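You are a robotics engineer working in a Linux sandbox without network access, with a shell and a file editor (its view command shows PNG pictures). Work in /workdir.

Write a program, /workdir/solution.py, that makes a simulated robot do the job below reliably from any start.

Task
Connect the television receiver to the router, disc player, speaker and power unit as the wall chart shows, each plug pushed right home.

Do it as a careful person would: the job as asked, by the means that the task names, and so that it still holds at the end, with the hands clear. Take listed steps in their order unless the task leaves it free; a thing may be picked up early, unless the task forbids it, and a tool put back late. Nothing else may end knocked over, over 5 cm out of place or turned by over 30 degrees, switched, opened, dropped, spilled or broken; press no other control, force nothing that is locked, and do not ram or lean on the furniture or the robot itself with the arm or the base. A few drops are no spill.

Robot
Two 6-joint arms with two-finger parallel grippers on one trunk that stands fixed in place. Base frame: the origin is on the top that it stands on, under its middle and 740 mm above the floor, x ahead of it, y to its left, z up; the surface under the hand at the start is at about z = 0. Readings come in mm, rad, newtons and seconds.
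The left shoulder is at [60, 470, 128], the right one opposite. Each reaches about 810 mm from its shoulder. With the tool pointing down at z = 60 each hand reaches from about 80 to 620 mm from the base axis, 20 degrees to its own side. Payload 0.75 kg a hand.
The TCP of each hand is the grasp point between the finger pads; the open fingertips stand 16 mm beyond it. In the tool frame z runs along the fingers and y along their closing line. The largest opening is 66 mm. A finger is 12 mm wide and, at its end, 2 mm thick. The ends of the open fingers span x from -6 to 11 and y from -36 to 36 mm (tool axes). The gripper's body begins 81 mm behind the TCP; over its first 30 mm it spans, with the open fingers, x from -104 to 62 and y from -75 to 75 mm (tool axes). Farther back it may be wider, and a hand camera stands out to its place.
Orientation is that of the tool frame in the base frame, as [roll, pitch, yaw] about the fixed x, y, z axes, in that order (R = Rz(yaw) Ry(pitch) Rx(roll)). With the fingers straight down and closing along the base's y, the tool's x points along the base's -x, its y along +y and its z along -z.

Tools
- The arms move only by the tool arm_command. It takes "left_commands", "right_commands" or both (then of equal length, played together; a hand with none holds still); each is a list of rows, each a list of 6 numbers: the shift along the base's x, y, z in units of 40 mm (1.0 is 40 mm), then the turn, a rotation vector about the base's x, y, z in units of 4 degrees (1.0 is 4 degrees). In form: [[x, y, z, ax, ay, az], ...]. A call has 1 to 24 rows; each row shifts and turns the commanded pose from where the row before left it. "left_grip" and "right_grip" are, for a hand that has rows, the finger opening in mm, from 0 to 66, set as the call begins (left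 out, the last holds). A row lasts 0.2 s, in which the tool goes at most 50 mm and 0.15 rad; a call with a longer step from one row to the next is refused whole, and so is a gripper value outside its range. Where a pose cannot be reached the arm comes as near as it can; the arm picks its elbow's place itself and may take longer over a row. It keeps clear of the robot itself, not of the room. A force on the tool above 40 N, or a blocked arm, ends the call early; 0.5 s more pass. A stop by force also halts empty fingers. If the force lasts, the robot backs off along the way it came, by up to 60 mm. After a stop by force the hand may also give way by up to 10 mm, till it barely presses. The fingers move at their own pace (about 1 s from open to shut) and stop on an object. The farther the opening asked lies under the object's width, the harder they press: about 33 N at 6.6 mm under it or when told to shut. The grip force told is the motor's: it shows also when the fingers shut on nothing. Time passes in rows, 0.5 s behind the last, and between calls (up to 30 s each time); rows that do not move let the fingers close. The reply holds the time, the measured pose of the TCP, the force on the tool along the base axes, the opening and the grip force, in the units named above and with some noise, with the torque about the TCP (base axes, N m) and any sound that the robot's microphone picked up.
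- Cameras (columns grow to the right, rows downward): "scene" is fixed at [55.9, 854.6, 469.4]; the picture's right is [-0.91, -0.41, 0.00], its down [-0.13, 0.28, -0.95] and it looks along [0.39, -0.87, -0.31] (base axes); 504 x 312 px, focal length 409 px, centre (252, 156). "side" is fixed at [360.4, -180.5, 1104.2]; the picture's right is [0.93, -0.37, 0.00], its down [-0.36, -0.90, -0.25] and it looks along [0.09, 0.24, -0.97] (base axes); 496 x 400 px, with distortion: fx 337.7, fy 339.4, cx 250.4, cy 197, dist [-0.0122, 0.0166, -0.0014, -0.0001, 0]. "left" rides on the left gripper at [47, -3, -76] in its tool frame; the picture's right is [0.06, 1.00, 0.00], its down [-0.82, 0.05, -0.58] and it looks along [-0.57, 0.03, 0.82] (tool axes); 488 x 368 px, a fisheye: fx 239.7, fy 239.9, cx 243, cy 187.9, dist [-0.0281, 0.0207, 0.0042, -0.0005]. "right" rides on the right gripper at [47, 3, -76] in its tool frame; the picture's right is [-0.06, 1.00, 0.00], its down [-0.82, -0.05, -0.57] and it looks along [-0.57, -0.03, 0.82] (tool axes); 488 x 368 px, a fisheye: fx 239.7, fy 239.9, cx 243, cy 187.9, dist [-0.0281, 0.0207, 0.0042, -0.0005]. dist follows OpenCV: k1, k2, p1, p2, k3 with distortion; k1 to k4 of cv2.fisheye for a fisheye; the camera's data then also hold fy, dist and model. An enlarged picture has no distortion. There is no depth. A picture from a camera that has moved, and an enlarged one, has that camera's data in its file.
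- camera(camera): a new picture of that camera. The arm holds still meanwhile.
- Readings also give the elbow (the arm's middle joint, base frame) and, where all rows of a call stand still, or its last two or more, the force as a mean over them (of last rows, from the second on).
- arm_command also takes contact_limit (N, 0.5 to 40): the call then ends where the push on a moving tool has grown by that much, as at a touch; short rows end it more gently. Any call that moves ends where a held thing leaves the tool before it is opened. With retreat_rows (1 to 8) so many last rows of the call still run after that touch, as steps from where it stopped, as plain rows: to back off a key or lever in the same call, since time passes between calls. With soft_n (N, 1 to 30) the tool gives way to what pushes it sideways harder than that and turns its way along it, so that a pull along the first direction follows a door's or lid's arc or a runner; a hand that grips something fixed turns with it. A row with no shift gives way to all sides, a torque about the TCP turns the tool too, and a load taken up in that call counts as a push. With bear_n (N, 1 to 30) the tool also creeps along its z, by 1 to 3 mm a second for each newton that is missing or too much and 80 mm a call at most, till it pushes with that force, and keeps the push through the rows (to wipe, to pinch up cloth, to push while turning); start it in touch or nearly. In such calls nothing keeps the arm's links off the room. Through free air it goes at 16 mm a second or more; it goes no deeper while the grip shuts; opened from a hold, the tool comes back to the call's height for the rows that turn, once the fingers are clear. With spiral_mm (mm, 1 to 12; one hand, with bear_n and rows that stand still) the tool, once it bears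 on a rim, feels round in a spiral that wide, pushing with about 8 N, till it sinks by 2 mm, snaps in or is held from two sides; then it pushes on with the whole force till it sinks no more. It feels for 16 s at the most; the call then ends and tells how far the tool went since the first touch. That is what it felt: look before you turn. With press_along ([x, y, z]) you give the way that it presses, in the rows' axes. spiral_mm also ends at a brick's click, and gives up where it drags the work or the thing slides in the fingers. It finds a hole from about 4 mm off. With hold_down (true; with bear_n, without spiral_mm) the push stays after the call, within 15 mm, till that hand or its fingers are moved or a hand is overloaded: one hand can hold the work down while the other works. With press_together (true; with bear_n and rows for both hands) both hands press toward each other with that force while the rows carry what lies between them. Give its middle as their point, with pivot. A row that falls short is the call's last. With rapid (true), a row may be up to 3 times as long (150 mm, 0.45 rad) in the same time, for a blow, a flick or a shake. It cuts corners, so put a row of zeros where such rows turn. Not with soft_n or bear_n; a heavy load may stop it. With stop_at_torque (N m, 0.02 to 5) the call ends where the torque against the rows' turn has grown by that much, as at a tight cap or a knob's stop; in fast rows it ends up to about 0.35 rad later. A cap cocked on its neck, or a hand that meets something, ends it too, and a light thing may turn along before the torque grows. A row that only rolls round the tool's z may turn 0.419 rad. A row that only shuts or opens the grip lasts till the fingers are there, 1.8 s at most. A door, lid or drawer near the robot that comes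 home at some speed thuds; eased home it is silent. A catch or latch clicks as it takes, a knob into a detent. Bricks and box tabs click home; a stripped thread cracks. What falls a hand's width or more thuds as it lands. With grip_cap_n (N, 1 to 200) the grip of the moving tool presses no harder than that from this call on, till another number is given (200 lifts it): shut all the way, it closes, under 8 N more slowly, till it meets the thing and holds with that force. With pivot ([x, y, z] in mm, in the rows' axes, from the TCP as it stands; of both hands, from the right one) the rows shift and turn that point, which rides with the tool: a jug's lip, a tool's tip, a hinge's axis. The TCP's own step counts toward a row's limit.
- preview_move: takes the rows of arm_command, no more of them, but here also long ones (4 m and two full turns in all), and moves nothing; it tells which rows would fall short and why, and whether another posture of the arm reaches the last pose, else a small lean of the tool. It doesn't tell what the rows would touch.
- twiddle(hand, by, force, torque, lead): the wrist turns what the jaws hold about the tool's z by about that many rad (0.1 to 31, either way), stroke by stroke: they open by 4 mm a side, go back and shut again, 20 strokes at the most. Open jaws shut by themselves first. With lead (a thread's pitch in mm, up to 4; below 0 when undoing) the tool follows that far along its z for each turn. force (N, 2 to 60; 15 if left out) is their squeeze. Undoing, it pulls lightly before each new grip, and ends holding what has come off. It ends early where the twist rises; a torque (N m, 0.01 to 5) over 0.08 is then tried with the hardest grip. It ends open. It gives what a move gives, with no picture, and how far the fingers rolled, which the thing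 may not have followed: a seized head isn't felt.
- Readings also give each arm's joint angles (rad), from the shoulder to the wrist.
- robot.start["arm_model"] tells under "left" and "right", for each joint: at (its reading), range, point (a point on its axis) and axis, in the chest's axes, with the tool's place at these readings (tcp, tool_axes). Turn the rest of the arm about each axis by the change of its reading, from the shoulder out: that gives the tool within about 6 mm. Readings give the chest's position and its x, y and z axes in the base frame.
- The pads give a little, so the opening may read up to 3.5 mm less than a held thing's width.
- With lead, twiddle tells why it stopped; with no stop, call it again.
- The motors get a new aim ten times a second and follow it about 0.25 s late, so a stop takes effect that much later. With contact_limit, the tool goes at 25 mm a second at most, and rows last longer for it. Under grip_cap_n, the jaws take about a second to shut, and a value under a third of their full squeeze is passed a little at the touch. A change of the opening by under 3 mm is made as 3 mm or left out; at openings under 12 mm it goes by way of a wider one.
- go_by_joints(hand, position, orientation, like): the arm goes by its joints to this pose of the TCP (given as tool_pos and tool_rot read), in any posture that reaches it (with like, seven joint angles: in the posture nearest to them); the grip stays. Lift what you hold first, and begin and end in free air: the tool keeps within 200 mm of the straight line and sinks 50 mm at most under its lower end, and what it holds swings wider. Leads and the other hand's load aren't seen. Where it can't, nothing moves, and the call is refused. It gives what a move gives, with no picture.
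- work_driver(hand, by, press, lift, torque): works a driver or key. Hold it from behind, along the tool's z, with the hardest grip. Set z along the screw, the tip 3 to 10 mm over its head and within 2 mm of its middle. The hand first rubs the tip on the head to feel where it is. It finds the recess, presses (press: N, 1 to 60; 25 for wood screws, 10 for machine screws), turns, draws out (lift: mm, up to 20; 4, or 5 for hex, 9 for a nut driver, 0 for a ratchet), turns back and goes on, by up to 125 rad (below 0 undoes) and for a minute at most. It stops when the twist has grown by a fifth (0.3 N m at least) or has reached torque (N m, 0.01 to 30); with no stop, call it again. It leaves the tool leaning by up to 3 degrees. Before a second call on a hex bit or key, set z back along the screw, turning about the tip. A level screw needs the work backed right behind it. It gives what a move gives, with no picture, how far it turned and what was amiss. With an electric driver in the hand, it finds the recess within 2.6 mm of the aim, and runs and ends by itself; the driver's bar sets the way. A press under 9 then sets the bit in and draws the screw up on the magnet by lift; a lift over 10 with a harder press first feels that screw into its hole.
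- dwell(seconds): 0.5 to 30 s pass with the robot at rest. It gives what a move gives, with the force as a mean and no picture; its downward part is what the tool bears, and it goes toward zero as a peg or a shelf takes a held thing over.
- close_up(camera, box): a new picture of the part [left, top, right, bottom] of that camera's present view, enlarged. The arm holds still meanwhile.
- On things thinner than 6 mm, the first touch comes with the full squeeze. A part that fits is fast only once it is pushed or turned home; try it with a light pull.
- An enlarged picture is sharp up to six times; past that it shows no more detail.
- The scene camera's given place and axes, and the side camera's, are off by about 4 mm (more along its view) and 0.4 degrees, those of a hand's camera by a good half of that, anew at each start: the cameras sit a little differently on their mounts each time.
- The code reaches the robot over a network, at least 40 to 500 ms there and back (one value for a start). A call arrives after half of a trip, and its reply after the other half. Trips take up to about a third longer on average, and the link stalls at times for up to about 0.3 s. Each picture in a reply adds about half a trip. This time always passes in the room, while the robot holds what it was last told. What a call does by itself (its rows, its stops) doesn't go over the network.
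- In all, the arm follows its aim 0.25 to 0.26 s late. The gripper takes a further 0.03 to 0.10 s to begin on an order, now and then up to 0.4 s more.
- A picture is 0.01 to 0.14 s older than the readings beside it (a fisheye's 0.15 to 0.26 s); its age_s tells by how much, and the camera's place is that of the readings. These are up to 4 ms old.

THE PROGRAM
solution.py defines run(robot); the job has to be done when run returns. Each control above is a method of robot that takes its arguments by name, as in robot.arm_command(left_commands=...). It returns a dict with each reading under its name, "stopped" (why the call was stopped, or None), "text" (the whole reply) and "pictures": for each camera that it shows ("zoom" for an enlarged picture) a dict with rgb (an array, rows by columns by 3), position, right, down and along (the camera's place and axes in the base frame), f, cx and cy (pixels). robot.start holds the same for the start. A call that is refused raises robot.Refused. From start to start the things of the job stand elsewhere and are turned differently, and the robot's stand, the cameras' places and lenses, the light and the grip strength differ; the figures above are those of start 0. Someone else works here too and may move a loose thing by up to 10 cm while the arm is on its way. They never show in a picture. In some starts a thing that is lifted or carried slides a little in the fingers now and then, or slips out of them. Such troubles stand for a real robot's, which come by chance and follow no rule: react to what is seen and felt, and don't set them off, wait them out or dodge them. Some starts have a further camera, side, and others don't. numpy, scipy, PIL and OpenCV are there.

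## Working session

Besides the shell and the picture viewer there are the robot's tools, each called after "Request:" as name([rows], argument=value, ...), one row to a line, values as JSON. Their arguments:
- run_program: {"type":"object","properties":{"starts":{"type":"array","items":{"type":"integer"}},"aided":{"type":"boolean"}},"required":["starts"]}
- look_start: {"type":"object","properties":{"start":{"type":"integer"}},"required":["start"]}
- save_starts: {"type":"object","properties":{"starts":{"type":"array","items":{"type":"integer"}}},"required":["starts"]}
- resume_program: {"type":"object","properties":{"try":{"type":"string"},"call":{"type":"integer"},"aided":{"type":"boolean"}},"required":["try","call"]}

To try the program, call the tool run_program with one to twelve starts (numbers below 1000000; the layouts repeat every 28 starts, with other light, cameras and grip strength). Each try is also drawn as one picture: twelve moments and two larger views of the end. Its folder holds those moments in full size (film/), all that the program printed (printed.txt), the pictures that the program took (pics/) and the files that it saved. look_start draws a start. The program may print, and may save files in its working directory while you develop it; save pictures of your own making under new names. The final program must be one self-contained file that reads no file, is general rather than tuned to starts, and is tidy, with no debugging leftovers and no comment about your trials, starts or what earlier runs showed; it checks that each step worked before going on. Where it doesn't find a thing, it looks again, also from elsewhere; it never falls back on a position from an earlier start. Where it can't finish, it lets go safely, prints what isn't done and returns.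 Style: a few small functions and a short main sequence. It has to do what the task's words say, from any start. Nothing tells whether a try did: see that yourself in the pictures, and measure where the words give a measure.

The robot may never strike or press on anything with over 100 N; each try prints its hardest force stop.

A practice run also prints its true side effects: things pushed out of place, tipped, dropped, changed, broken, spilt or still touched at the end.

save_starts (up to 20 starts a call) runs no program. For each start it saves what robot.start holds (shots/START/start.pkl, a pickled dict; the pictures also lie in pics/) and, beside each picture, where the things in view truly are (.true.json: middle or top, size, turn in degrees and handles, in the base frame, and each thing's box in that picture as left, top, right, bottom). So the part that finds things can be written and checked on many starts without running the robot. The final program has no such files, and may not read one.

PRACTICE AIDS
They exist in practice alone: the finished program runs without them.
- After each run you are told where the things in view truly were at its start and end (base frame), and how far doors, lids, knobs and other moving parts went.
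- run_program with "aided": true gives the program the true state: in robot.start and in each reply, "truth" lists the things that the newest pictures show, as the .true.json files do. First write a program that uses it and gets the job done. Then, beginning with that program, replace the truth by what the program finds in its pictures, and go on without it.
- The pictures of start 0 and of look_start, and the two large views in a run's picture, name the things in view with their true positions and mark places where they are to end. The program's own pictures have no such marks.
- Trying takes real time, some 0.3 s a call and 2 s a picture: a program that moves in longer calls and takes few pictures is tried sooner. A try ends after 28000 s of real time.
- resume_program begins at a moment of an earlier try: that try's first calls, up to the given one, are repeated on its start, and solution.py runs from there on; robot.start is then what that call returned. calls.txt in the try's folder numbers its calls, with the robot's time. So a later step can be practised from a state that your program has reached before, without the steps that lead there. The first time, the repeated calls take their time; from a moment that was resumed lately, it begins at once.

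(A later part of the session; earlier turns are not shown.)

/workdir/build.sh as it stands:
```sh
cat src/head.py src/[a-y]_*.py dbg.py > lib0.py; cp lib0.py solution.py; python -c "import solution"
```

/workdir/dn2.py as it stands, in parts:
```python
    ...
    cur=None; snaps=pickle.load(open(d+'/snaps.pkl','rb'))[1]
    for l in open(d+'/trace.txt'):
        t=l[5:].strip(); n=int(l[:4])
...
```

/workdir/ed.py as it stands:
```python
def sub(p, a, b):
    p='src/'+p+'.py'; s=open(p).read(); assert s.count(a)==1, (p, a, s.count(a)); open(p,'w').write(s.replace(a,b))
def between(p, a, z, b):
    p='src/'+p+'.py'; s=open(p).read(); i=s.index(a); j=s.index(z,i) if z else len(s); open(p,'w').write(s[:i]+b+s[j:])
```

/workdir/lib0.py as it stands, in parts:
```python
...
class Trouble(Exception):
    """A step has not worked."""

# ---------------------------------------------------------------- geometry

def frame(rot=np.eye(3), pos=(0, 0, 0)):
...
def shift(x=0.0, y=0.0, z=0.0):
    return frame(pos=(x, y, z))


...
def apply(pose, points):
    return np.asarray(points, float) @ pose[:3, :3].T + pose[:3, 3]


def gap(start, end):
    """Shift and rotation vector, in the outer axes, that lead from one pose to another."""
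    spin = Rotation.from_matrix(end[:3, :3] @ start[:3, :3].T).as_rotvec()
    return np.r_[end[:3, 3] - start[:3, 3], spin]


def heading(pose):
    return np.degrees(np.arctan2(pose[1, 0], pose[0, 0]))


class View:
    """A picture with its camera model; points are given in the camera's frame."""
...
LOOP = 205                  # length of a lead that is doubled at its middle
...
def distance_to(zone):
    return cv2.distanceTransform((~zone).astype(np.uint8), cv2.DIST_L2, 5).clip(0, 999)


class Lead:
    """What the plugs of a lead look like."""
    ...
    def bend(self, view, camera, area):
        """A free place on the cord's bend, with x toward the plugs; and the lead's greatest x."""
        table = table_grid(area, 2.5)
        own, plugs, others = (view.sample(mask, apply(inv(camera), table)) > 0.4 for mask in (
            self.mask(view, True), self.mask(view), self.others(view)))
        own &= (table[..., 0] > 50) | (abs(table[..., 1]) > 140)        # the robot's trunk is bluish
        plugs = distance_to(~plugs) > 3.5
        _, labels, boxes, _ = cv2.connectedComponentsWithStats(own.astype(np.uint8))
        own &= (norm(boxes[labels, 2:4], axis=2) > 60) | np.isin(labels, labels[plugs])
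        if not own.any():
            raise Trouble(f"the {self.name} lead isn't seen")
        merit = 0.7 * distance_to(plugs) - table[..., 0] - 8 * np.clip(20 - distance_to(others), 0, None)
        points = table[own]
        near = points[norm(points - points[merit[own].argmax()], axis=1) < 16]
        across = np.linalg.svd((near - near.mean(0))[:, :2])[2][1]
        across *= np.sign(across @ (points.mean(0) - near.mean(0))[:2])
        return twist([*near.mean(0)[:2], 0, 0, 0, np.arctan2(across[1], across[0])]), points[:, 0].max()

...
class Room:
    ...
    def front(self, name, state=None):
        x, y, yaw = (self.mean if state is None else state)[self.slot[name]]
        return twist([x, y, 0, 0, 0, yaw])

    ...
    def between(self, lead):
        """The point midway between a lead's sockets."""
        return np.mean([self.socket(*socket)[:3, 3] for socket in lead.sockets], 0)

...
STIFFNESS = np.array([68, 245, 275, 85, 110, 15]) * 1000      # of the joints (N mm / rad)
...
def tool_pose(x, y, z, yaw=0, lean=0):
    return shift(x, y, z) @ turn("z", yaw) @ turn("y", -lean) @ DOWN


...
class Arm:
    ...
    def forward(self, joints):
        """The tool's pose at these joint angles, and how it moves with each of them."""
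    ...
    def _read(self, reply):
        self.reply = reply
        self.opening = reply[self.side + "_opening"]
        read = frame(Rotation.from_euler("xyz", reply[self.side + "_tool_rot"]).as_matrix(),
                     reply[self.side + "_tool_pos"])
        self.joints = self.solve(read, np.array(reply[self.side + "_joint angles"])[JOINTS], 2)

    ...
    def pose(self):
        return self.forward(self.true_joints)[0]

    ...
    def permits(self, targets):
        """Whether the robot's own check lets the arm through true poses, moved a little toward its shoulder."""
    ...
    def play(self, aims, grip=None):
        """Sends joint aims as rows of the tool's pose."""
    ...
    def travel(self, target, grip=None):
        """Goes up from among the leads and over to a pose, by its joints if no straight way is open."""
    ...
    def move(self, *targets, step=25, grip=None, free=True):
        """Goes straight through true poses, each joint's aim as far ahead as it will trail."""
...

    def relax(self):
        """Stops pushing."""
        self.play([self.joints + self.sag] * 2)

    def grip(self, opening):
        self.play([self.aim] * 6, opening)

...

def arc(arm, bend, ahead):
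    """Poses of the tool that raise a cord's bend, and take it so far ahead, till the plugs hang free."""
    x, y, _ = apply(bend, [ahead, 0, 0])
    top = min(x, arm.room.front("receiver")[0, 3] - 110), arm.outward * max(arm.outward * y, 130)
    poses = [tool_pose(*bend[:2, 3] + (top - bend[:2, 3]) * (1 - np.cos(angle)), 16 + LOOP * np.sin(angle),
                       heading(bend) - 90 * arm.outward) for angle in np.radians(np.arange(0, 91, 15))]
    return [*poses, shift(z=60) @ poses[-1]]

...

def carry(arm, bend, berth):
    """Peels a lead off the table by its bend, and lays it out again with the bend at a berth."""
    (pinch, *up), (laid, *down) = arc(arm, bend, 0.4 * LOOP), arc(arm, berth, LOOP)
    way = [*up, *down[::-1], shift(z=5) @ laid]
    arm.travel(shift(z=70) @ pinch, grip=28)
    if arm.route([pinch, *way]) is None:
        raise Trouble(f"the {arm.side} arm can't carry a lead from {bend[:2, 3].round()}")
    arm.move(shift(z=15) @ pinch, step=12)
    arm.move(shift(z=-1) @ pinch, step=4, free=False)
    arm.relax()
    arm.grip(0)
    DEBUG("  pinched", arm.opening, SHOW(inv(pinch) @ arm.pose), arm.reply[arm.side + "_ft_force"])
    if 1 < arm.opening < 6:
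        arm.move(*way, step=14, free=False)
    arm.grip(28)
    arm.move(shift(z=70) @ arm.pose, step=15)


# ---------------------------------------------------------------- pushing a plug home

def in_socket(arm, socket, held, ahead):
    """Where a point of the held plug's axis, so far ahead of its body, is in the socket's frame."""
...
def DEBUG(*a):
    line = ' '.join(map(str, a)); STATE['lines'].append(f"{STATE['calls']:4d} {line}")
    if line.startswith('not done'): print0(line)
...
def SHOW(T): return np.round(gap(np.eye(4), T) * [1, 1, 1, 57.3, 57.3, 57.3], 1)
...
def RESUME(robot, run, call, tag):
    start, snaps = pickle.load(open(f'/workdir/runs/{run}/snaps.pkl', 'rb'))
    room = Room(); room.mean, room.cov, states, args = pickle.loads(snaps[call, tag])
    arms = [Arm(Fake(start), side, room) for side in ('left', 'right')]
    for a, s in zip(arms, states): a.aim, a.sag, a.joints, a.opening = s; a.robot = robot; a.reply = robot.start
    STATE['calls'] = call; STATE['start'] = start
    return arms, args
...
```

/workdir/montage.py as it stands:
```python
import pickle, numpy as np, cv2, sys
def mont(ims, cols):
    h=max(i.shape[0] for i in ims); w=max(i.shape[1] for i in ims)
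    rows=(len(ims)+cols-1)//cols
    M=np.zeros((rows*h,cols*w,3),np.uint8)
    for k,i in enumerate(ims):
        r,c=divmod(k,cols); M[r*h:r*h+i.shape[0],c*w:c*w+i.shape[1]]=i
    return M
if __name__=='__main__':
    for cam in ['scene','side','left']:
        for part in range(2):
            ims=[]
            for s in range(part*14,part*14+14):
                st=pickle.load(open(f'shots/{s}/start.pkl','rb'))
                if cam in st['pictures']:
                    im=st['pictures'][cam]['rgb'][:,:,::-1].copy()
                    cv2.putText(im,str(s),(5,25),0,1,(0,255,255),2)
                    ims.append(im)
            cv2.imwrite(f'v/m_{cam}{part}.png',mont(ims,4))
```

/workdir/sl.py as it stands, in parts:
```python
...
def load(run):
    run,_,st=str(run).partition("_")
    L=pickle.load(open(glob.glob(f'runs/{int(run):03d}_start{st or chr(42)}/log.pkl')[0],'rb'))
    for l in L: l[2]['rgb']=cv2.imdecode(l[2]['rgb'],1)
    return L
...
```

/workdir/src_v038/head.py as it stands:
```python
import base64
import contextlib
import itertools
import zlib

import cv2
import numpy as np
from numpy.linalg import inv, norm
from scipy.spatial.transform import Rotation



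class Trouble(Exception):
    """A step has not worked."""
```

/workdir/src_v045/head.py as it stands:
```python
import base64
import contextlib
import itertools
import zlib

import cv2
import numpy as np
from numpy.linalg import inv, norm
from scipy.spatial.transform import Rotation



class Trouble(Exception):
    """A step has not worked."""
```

View /workdir/v/a.png

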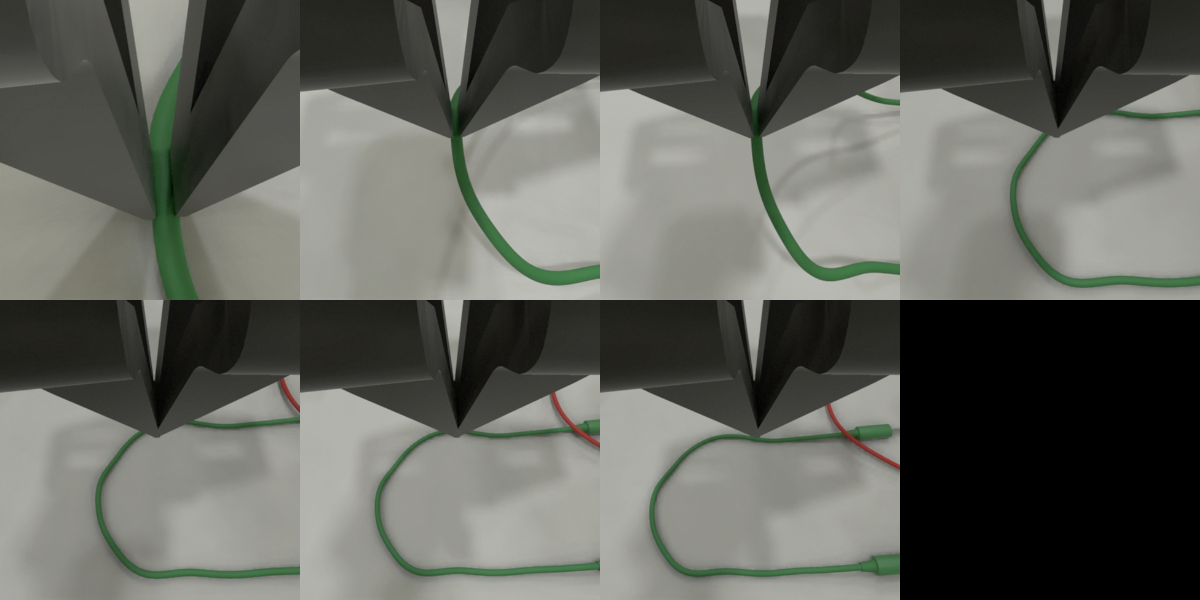

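```bash
cd /workdir; cat > e_tmp.py <<'EOF'
from ed import *
between('f_arm', '    def relax(self)', '    def grip(self', '''    def relax(self, bearing=0):
        """Stops pushing, but for a force (N) with which the tool bears downward."""
        self.play([self.joints + self.sag - bearing * self.forward(self.joints)[1][2] / STIFFNESS] * 2)

    def touch_down(self, pose):
        """Lowers the tool to a pose, and on till it rests lightly on the table."""
        free = self.force[2]
        for depth in range(-2, 9, 2):
            self.move(shift(z=-depth) @ pose, step=4, free=False)
            if self.force[2] > free + 6:
                break
        DEBUG("  touch", depth, free, self.force[2], round(self.pose[2, 3], 1))
        self.relax(6)

''')
sub('f_arm', '''        self.opening = reply[self.side + "_opening"]
''', '''        self.opening, self.force = reply[self.side + "_opening"], reply[self.side + "_ft_force"]
''')
between('h_plan', 'def arc(', None, '''def arc(arm, bend, ahead, lean=0):
    """Poses of the tool that raise a cord's bend, and take it so far ahead, till the plugs hang free."""
    x, y, _ = apply(bend, [ahead, 0, 0])
    top = min(x, arm.room.front("receiver")[0, 3] - 110), arm.outward * max(arm.outward * y, 130)
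    poses = [tool_pose(*bend[:2, 3] + (top - bend[:2, 3]) * (1 - np.cos(angle)), 16 + LOOP * np.sin(angle),
                       heading(bend) - 90 * arm.outward, lean * np.cos(angle))
             for angle in np.radians(np.arange(0, 91, 15))]
    return [*poses, shift(z=60) @ poses[-1]]
''')
between('i_hand', 'def carry(', '\n# ------', '''def carry(arm, bend, berth):
    """Peels a lead off the table by its bend, and lays it out again with the bend at a berth."""
    laid, *down = arc(arm, berth, LOOP)
    for lean in (0, -12, -24):
        pinch, *up = arc(arm, bend, 0.4 * LOOP, lean)
        if arm.permits([shift(z=70) @ pinch, pinch, *up]):
            break
    else:
        raise Trouble(f"the {arm.side} arm can't take up a lead at {bend[:2, 3].round()}")
    arm.travel(shift(z=70) @ pinch, grip=28)
    arm.move(shift(z=12) @ pinch, step=12)
    arm.touch_down(pinch)
    arm.grip(0)
    DEBUG("  pinched", lean, arm.opening, SHOW(inv(pinch) @ arm.pose), arm.force)
    if 1 < arm.opening < 6:
        arm.move(*up, *down[::-1], shift(z=5) @ laid, step=14, free=False)
        DEBUG("  carried", arm.opening)
    arm.grip(28)
    arm.move(shift(z=70) @ arm.pose, step=15)

''')
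sub('d_plugs', '''        merit = 0.7 * distance_to(plugs) - table[..., 0] - 8 * np.clip(20 - distance_to(others), 0, None)
''', '''        both = cv2.connectedComponents(plugs.astype(np.uint8))[0] > 2
        from_plugs, from_others = distance_to(plugs), distance_to(others)
        merit = ((2.5 if both else 0.7) * from_plugs - table[..., 0]
                 - 8 * np.clip(20 - from_others, 0, None) - 8 * np.clip(80 - from_plugs, 0, None))
''')
EOF
cp lib0.py lib_prev.py; python e_tmp.py; sh build.sh; cat > t9.py <<'EOF'
import lib0, lib_prev, glob, re
from lib0 import *
from sl import load
print=print0
n=0
for d in sorted(glob.glob('runs/045_*')):
    L={l[3]:l for l in load(d[5:].replace('start','')) if l[0]=='table'}
    x,y=pickle.loads(list(pickle.load(open(d+'/snaps.pkl','rb'))[1].values())[0])[0][36:38]
    for t in open(d+'/trace.txt'):
        if ' bend ' in t:
            c,_,name=t.split()[:3]; l=L[int(c)]; v=View(l[2]); area=(round(x)-520,round(x),round(y)-520,round(y)+430)
            a,b=(m.Lead(name).bend(v,l[4],area)[0] for m in (lib_prev,lib0)); n+=1
            if norm(gap(a,b)[:2])>12: print(d[5:],c,name,SHOW(a)[[0,1,5]],SHOW(b)[[0,1,5]])
print(n)
EOF
python t9.py
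```

```text
045_start12 70 network [190.1 131.3  -8.4] [195.9 148.5 -27.9]
045_start13 27 video [214.4 334.3 -22.6] [222.9 347.2 -45.5]
045_start13 78 power [183.8 -21.7   3.8] [185.2  -6.8 -15.3]
045_start14 57 network [203.1  75.1 -13.9] [208.9  88.7 -32.9]
045_start14 69 network [189.7 138.5   8.4] [195.  124.   31.5]
045_start14 74 power [206.7  73.  -38.7] [ 399.4  119.1 -118.3]
045_start14 85 power [205.5  78.3 -36.1] [ 417.4   78.6 -164.6]
045_start14 96 power [199.5  82.8 -46. ] [ 410.8   86.6 -167. ]
045_start14 390 video [ 58.5 278.8 -10.6] [ 63.7 238.2  24.7]
045_start16 37 video [  8.3 274.6  -9.8] [ 14.2 234.7  27.9]
045_start16 268 video [  8.4 274.2  -9.3] [ 14.6 233.8  29.1]
045_start52 79 power [ 187.6 -179.1   17.7] [ 196.7 -132.1  -37.1]
045_start52 261 video [ 58.1 247.9 -16.6] [ 65.3 192.6  33. ]
045_start52 276 audio [  57.6 -276.3   18.3] [  62.5 -237.5  -33.7]
045_start80 68 power [ 223.  -109.6  -10.7] [228.4 -93.9 -28.1]
79
```

```bash
cd /workdir; ls; ls src; wc -l src/*.py; cat build.sh
```

```text
build.sh
calib_face.py
calib_face2.py
calib_face3.py
calib_finger.py
calib_finger2.py
calib_plug.py
calib_plug2.py
calib_size.py
calib_words.py
cam0.py
cover.py
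dbg.py
dn.py
dn2.py
e1.py
e_tmp.py
ed.py
ehead.py
errs.py
ex_head.py
faceavg.pkl
facefits.pkl
facefits2.pkl
fing.py
fing2.py
fing3.py
fingers.pkl
geo.py
held1.pkl
ident.py
ident2.py
ident3.pkl
ident3.py
ident3fit.pkl
iksurvey.py
kin0.py
lag.py
lay.py
layplot.py
lib0.py
lib_prev.py
maps.py
montage.py
mounts.py
pics
plugfits.pkl
q.py
rect0.py
runs
shots
showlog.py
sl.py
sm.py
solution.py
src
src_old
src_v034
src_v035
src_v038
src_v045
start0
startmaps.py
survey3.pkl
t1.py
t2.py
t3.py
t4.py
t5.py
t6.py
t7.py
t8.py
t9.py
tcommon.py
tf.py
tr.sh
ts.py
tspot.py
v
words.txt
a_geometry.py
b_faces.py
c_fit.py
d_plugs.py
e_room.py
f_arm.py
g_look.py
h_plan.py
head.py
i_hand.py
j_job.py
   66 src/a_geometry.py
  110 src/b_faces.py
  110 src/c_fit.py
  188 src/d_plugs.py
  156 src/e_room.py
  220 src/f_arm.py
  176 src/g_look.py
  140 src/h_plan.py
   16 src/head.py
  234 src/i_hand.py
  114 src/j_job.py
 1530 total
cat src/head.py src/[a-y]_*.py dbg.py > lib0.py; cp lib0.py solution.py; python -c "import solution"
```

```bash
cd /workdir; cat src/head.py src/a_geometry.py src/b_faces.py src/c_fit.py
```

```text
import base64
import contextlib
import itertools
import zlib

import cv2
import numpy as np
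from numpy.linalg import inv, norm
from scipy.spatial.transform import Rotation



class Trouble(Exception):
    """A step has not worked."""


# ---------------------------------------------------------------- geometry

def frame(rot=np.eye(3), pos=(0, 0, 0)):
    pose = np.eye(4)
    pose[:3, :3], pose[:3, 3] = rot, pos
    return pose


def shift(x=0.0, y=0.0, z=0.0):
    return frame(pos=(x, y, z))


def turn(axis, degrees):
    return frame(Rotation.from_euler(axis, degrees, degrees=True).as_matrix())


def twist(step):
    """Pose made of a shift (mm) and a rotation vector (rad)."""
    return frame(cv2.Rodrigues(np.array(step[3:6], float))[0], step[:3])


def apply(pose, points):
    return np.asarray(points, float) @ pose[:3, :3].T + pose[:3, 3]


def gap(start, end):
    """Shift and rotation vector, in the outer axes, that lead from one pose to another."""
    spin = Rotation.from_matrix(end[:3, :3] @ start[:3, :3].T).as_rotvec()
    return np.r_[end[:3, 3] - start[:3, 3], spin]


def heading(pose):
    return np.degrees(np.arctan2(pose[1, 0], pose[0, 0]))


class View:
    """A picture with its camera model; points are given in the camera's frame."""

    def __init__(self, picture):
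        self.lens = picture
        self.rgb = cv2.GaussianBlur(picture["rgb"].astype(np.float32), (0, 0), 0.7)
        self.grey = self.rgb.mean(2)
        coarse = self.rgb[::6, ::6].reshape(-1, 3) + 1
        tones = coarse / coarse.mean(1, keepdims=True)
        plain = (np.ptp(tones, axis=1) < 0.45) & (coarse.mean(1) >= np.median(coarse.mean(1)))
        self.white = np.median(tones[plain], 0) if plain.any() else np.ones(3)
        axes = np.stack([picture["right"], picture["down"], picture["along"]], 1)
        self.pose = frame(Rotation.from_matrix(axes).as_matrix(), picture["position"])

    def project(self, points):
        lens = self.lens
        x, y, z = np.moveaxis(points, -1, 0)
        if lens.get("model") == "fisheye":
            radius = np.hypot(x, y) + 1e-9
            angle = np.arctan2(radius, z)
            scale = angle * np.polyval([*lens["dist"][::-1], 1], angle ** 2) / radius
        else:
            scale = 1 / np.maximum(z, 1.0)
        return np.stack([lens["cx"] - 0.5 + lens["f"] * x * scale,
                         lens["cy"] - 0.5 + lens.get("fy", lens["f"]) * y * scale], -1)

    def sample(self, image, points):
        """The image's values where a 2-d array of points shows; NaN outside the picture."""
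        pixels = np.clip(self.project(points), -9, 9999).astype(np.float32)
        return cv2.remap(image, pixels, None, cv2.INTER_LINEAR, borderValue=(np.nan,) * 3)

# ---------------------------------------------------------------- the fronts of the devices

# A front's frame: origin at the middle of its lower edge, x into the device, y left, z up.
# Each device: width, height, grey levels (case, print, rim, vents), sockets (label, kind, y, z).
DEVICES = {
    "receiver": (280, 90, (0.27, 0.9, 0.88, 0.23), [
        ("NETWORK", "network", 112.5, 44), ("VIDEO OUT", "video", 67.5, 44),
        ("VIDEO IN", "video", 22.5, 44), ("AUDIO OUT", "audio", -22.5, 44),
        ("PHONES", "audio", -67.5, 44), ("POWER", "power", -112.5, 44)]),
    "disc player": (160, 85, (0.65, 0.28, 0.88, 0.25), [
        ("AUDIO OUT", "audio", 40, 44), ("VIDEO OUT", "video", -40, 44)]),
    "speaker": (88, 170, (0.32, 0.95, 0.95, 0.26), [("AUDIO IN", "audio", 0, 44)]),
    "router": (62, 160, (0.9, 0.3, 0.6, 0.27), [
        ("NETWORK", "network", 0, 44), ("LINE IN", "network", 0, 99)]),
    "power unit": (66, 90, (0.4, 0.85, 0.88, 0.25), [("POWER", "power", 0, 44)]),
}
SOCKET_SHAPES = {"network": ((21, 18), (13, 9)), "video": ((23, 14), (15.4, 5.8)),
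                 "audio": (7, 2.3), "power": (7, 3.3)}       # rim and hole: size, or radius
WORDS = ("NETWORK", "VIDEO", "AUDIO", "OUT", "IN", "PHONES", "POWER", "LINE")
LETTERING = """
eNrtWD2u4zYQJlfAMkVgpkyxsHKMLQLzKjnCK1UYphbpcyYGKXIN3iAE0qggxMw3pGjZpvTW2W02eSw+WCbnlzNDDoVojD5F
wHwDjiY0QAUCGbHQAsyIGU/QTXVmfmQAaEt7XHc8HoT48BQcAOIAju/X7D9swXFLeJ+mHbJ7BjC8h2k6kXc6uC5/y7k4QnQA
M2M2gH0lgzv7IMp/CrPCVgpRuYCfzJviCndmcLxzJfZDJg9WEyBiy0AmTlh8hOK6wM9CrYH/O8J/vK4fT7AoFlasuEgtmVs7
qOGmQwN4Qo8AMuYI+3sDTeMMILlqooXSv2/Hi25EZw5CVu0EuFT3JZro/iJB6g/SXn8iY7SIWHuB0UTyI4z+QWxI+9rjFwDy
RCSxuBQeFhbfJm8eYihBc41vyfMGoKYlzfqpECossbS4y34J+UtkJn4RxFnpGwrZRCQpEasW7A+7RcYwwdB9GABnIRkCbUkX
hEGFMc54MobCvYcjdEqwdK7O8DtabSoU+99Jrh6/BrwjxV/KTr48OsaXhFVQXMMENsYk2hHrephKVrLlEXB1Ce3fcA9rry0U
7Cs76pCZmuorFtlxVnDWvhPfzhiQsvCp5pTgyoOMXaK6xHhEmZwQ/0SQ3IBcX4A/eYKX8OJclW3OqFCYMvssiEWy8FaMTxxS
DA7gM3Di3DC4wrAFdQlTUAgs6ecruCzNss47mbeTtfGzM088Zt6ofQ4pjlhdQ0pySNm9kNqsB8VXrdPflTrGEXuXKSZQInGM
s353mTKV1LjLlHW6rDKFbfPmwbaSKdOiy9tYjQ4pw2eKgYcsfJUIJEK0i7Q35Np+VJ7uGcoJVaFzamzAdQkoiFaPdJqZke47
KTNl9jn4TU59DzW21KNdVAgwBTIFBhVwI7BjvbVW6LbguoQpSCtwWfjNFVjawwF0x+IVQJ5vwaieYfU2/lcDSeIQmL4Bu/Fw
EJtk3G5wkknmYf1yw1T1Ep3vkoaPvLgsF3U5Vep/pdXbeGpYuNOW68cVnBhQDAaqsq/AGZ3XuR/Ldcik0pqWHnZ6Ra67l8tA
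DaZ4EsyeMW0VxtKHqlUDmNALkCEWh/cZhfss6GyZRFcgUCO5ginDMntGDb2AzIzUQppy/cCxMxdBkm8u5tn94JPH1gafG7f8
IsDJxA0Me7vLGSaW5cY3+O35ZUcNL4aevDHo7hZkA7qNdQeCF3iNtLzV4DsyazzgKUKjPaWYIiA1IrnzEiH3Aj+f4HuG/gYm
Bv2JdkH/6sVF/0lkiuw4KXLREVeP77tr7/rEQOFBnQy34DMEUk8GyoXXQBcQME0gKjLwCw0Dni2Ebt1sjSjBen2tMPlWT2al
v8nKGU84UWgvEYl0Be8CgQzkFBk6VNQr8H95loEpJgT6jJe3NFqXOa8DOC59zk3g8B7yGx2XeplDnH4SsKb5py/Xvhz9HMIm
lCcqS7Mq9ykT1o55lUyiAn9mh3EPxg8SYKrzQ1JlakP+Ty6XclaDv2Ru992irmsfhq2dLhB6+LSXXwjHsikQGLYCzm2rgaS4
RtMeQIrGDms0Lj1diaNBvHBnOKMyRJq2Ea3MRLpoVDUaP/13Drhw4QeN6R5uOuuPuzB8JrSHKf3qGvg/+dveE6FBh9uizUXd
LU+2qtb8chC4pYSoeHsQ9PWIUGtH3Gm1P3poZVtaAc7KDbgVfCF0BB/XO/MNjX8ACvnj4g==
"""   # the words as printed on the devices: 40 x 10 mm each, one bit for each quarter millimetre


def word_picture(word):
    bits = np.unpackbits(np.frombuffer(zlib.decompress(base64.b64decode(LETTERING)), np.uint8))
    return bits.reshape(len(WORDS), 160, 40)[WORDS.index(word)].T.astype(np.float32)


class Front:
    """What the front of a device looks like: a drawing, and points on the drawing's edges."""
    SCALE = 8       # pixels of the drawing to the millimetre

    def __init__(self, name):
        self.width, self.height, greys, self.sockets = DEVICES[name]
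        self.drawing = self._draw(*greys)
        self.points, self.normals, self.contrast = self._edges()

    def _draw(self, case, ink, rim, vent):
        scale = self.SCALE
        image = np.full((self.height * scale, self.width * scale), case, np.float32)

        def paint(y, z, shape, grey):
            ys = self.width / 2 - (np.arange(image.shape[1]) + 0.5) / scale - y
            zs = self.height - (np.arange(image.shape[0]) + 0.5) / scale - z
            if np.isscalar(shape):
                image[np.hypot(ys[None], zs[:, None]) < shape] = grey
            else:
                image[np.ix_(abs(zs) < shape[1] / 2, abs(ys) < shape[0] / 2)] = grey

        for y in np.arange(self.width / 2 - 10, 10 - self.width / 2, -5):
            paint(y, 15.5, (2, 15), vent)
        for label, kind, y, z in self.sockets:
            paint(y, z, SOCKET_SHAPES[kind][0], rim)
            paint(y, z, SOCKET_SHAPES[kind][1], 0.25)
            words = label.split()
            for word, rise in zip(words, (22,) if len(words) == 1 else (28, 16)):
                letters = cv2.resize(word_picture(word), (40 * scale, 10 * scale))
                top = round((self.height - z - rise - 5) * scale)
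                left = round((self.width / 2 - y - 20) * scale)
                image[top:top + 10 * scale, left:left + 40 * scale] += (ink - case) * letters
        return image

    def _edges(self):
        smooth = cv2.GaussianBlur(self.drawing, (0, 0), 1.5)
        down, right = np.gradient(smooth)
        slope = np.hypot(down, right)
        ridge = cv2.Canny((right * 3e4).astype(np.int16), (down * 3e4).astype(np.int16),
                          150, 200, L2gradient=True)
        rows, cols = np.nonzero(ridge)
        cells = np.stack([rows, cols], 1) // round(1.25 * self.SCALE)
        rows, cols = (a[np.unique(cells, axis=0, return_index=True)[1]] for a in (rows, cols))
        way = np.stack([right[rows, cols], down[rows, cols]], 1) / slope[rows, cols, None]
        spots = np.stack([cols, rows], 1)[:, None] + way[:, None] * np.arange(-3, 4)[:, None]
        profile = cv2.remap(smooth, spots.astype(np.float32), None, cv2.INTER_LINEAR)
        offset, contrast = steepest(profile)
        u, v = (np.stack([cols, rows], 1) + way * offset[:, None] + 0.5).T / self.SCALE
        good = np.isfinite(u)
        points = np.stack([0 * u, self.width / 2 - u, self.height - v], 1)
        normals = np.stack([0 * u, -way[:, 0], -way[:, 1]], 1)
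        return points[good], normals[good], 4 * contrast[good]


def steepest(profiles):
    """Where each row rises most, counted from its middle, and by how much; NaN if at an end."""
    rise = np.nan_to_num(profiles[:, 2:] - profiles[:, :-2]) / 2
    peak = rise.argmax(1)
    inner = np.clip(peak, 1, rise.shape[1] - 2)
    a, b, c = (rise[np.arange(len(rise)), inner + k] for k in (-1, 0, 1))
    offset = inner + 0.5 * (a - c) / np.minimum(a - 2 * b + c, -1e-9) - (rise.shape[1] - 1) / 2
    good = (peak == inner) & np.isfinite(profiles).all(1) & (b > 0)
    return np.where(good, offset, np.nan), b

# ---------------------------------------------------------------- fitting a model to pictures

BLEED = 0.12        # how far (mm) blur may move all of a picture's edges to their dark side


def edge_equations(view, image, pose, points, normals, tangents, reach):
    """Finds the model's edges in the image, which grows brighter along their normals.

    Gives their offsets (mm), how a twist of the model would change these, the offsets'
    precision and the edges' contrast.
    """
    spots = apply(pose, points)
    ways = normals @ pose[:3, :3].T
    pixels_per_mm = norm(view.project(spots + 0.1 * ways) - view.project(spots), axis=1) * 10
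    pitch = np.maximum(0.6 / pixels_per_mm, reach / 12)
    line = spots[:, None] + ways[:, None] * (pitch[:, None] * np.arange(-13, 14))[..., None]
    side = (tangents @ pose[:3, :3].T * (1.2 / pixels_per_mm)[:, None])[:, None]
    profiles = sum(view.sample(image, line + k * side) for k in (-1, 0, 1)) / 3
    within = abs(np.arange(-13, 14)) * pitch[:, None] <= reach + 2 * pitch[:, None]
    ends = np.clip(np.arange(27), within.argmax(1)[:, None], 26 - within.argmax(1)[:, None])
    steps, contrast = steepest(np.take_along_axis(profiles, ends, 1))
    offsets = steps * pitch
    offsets[abs(offsets) > reach] = np.nan
    across = np.cross(points - inv(pose)[:3, 3], tangents)
    across /= np.sum(across * normals, 1, keepdims=True)
    slopes = np.c_[across, np.cross(points, across)]
    return offsets, slopes, np.hypot(0.3 / pixels_per_mm, 0.04), contrast / pitch / pixels_per_mm


def fit(measure, guess, spread, reaches, start=None):
    """Moves a pose till its edges meet those measured, held to the guess by its covariance.

    Gives the pose and the information (inverse covariance) that the edges carry.
    """
    pose = guess if start is None else start
    for reach in reaches:
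        offsets, slopes, sigma, trust = measure(pose, reach)
        seen = np.isfinite(offsets) & (trust > 0)
        offsets, slopes, sigma, trust = offsets[seen], slopes[seen], sigma[seen], trust[seen]
        strayed = gap(np.eye(4), inv(guess) @ pose)
        step, bleed, blur = np.zeros(6), 0, reach - reaches[-1]
        for width in np.geomspace(reach, reach / 4, 5):
            miss = (offsets - bleed - slopes @ step) / np.maximum(width, 2 * sigma)
            weights = trust / (sigma ** 2 + blur ** 2) / (1 + miss ** 2) ** 2
            common = weights / (weights.sum() + BLEED ** -2)
            weighted = slopes.T * weights - np.outer(weights @ slopes, common)
            information = weighted @ slopes
            step = np.linalg.solve(information + inv(spread),
                                   weighted @ offsets - inv(spread) @ strayed)
            bleed = common @ (offsets - slopes @ step)
        pose = pose @ twist(step)
    return pose, information


def flatten(view, image, pose, left, right, top, bottom, scale):
    """The picture as it would look printed on the plane x = 0 of a pose."""
    ys = left - (np.arange(round((left - right) * scale)) + 0.5) / scale
    zs = top - (np.arange(round((top - bottom) * scale)) + 0.5) / scale
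    ys, zs = np.meshgrid(ys, zs)
    return view.sample(image, apply(pose, np.stack([0 * ys, ys, zs], -1)))


def edge_field(image, floor):
    """The direction of the image's edges, at full length where they are clear."""
    slope = np.nan_to_num(np.stack(np.gradient(cv2.GaussianBlur(image, (5, 5), 1.0)), -1))
    return (slope / np.hypot(norm(slope, axis=-1, keepdims=True), floor)).astype(np.float32)


def search_front(view, front, guess, spread):
    """Slides the front's drawing over the picture at all likely distances and turns, ever finer.

    Gives the best agreement (0 to 1) and the front's pose there.
    """
    doubt = 2.5 * np.sqrt(np.diag(spread))
    limits, reach, found = doubt[[0, 3, 5]], doubt[1:3] + 4, [(0, guess)]
    for scale in (0.5, 1, 2):
        model = edge_field(cv2.resize(front.drawing, None, None, *[scale / front.SCALE] * 2,
                                      cv2.INTER_AREA), 0.04)
        grey = cv2.GaussianBlur(view.grey, (0, 0), 0.4 * view.lens["f"] / norm(guess[:3, 3]) / scale)
        side, rise = np.ceil(reach / 2) * 2

        def match(pose):
            flat = flatten(view, grey, pose, front.width / 2 + side, -front.width / 2 - side,
                           front.height + rise, -rise, scale)
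            _, best, _, (u, v) = cv2.minMaxLoc(
                cv2.matchTemplate(edge_field(flat, 1.5), model, cv2.TM_CCORR))
            return best / norm(model, axis=-1).sum(), pose @ shift(0, side - u / scale, rise - v / scale)

        steps = np.array([4 * norm(guess[:3, 3]), 5, 12]) / max(front.width, front.height) / scale
        grids = [step * np.arange(-n, n + 1) for step, n in zip(steps, np.round(limits / steps))]
        found = sorted((match(pose @ twist([x, 0, 0, roll, 0, yaw])) for _, pose in found
                        for x, roll, yaw in itertools.product(*grids)),
                       key=lambda result: -result[0])[:3 if scale < 1 else 1]
        limits, reach = np.minimum(limits, 0.6 * steps), np.minimum(reach, 4 / scale + 4)
    return found[0]


def fit_front(view, front, guess, spread, start):
    """The front's pose in the camera's frame, its information, and how many edges agree."""
    tangents = np.cross([1, 0, 0], front.normals)

    def measure(pose, reach):
        offsets, slopes, sigma, contrast = edge_equations(
            view, view.grey, pose, front.points, front.normals, tangents, reach)
        return offsets, slopes, sigma, 0.1 * np.clip(contrast / 3 - 0.25, 0, 1)

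    pose, information = fit(measure, guess, spread, (2, 2, 1.5, 1, 1, 0.7), start)
    offsets, _, sigma, trust = measure(pose, 1.0)
    return pose, information, 10 * trust[abs(offsets) < 2 * sigma].sum()
```

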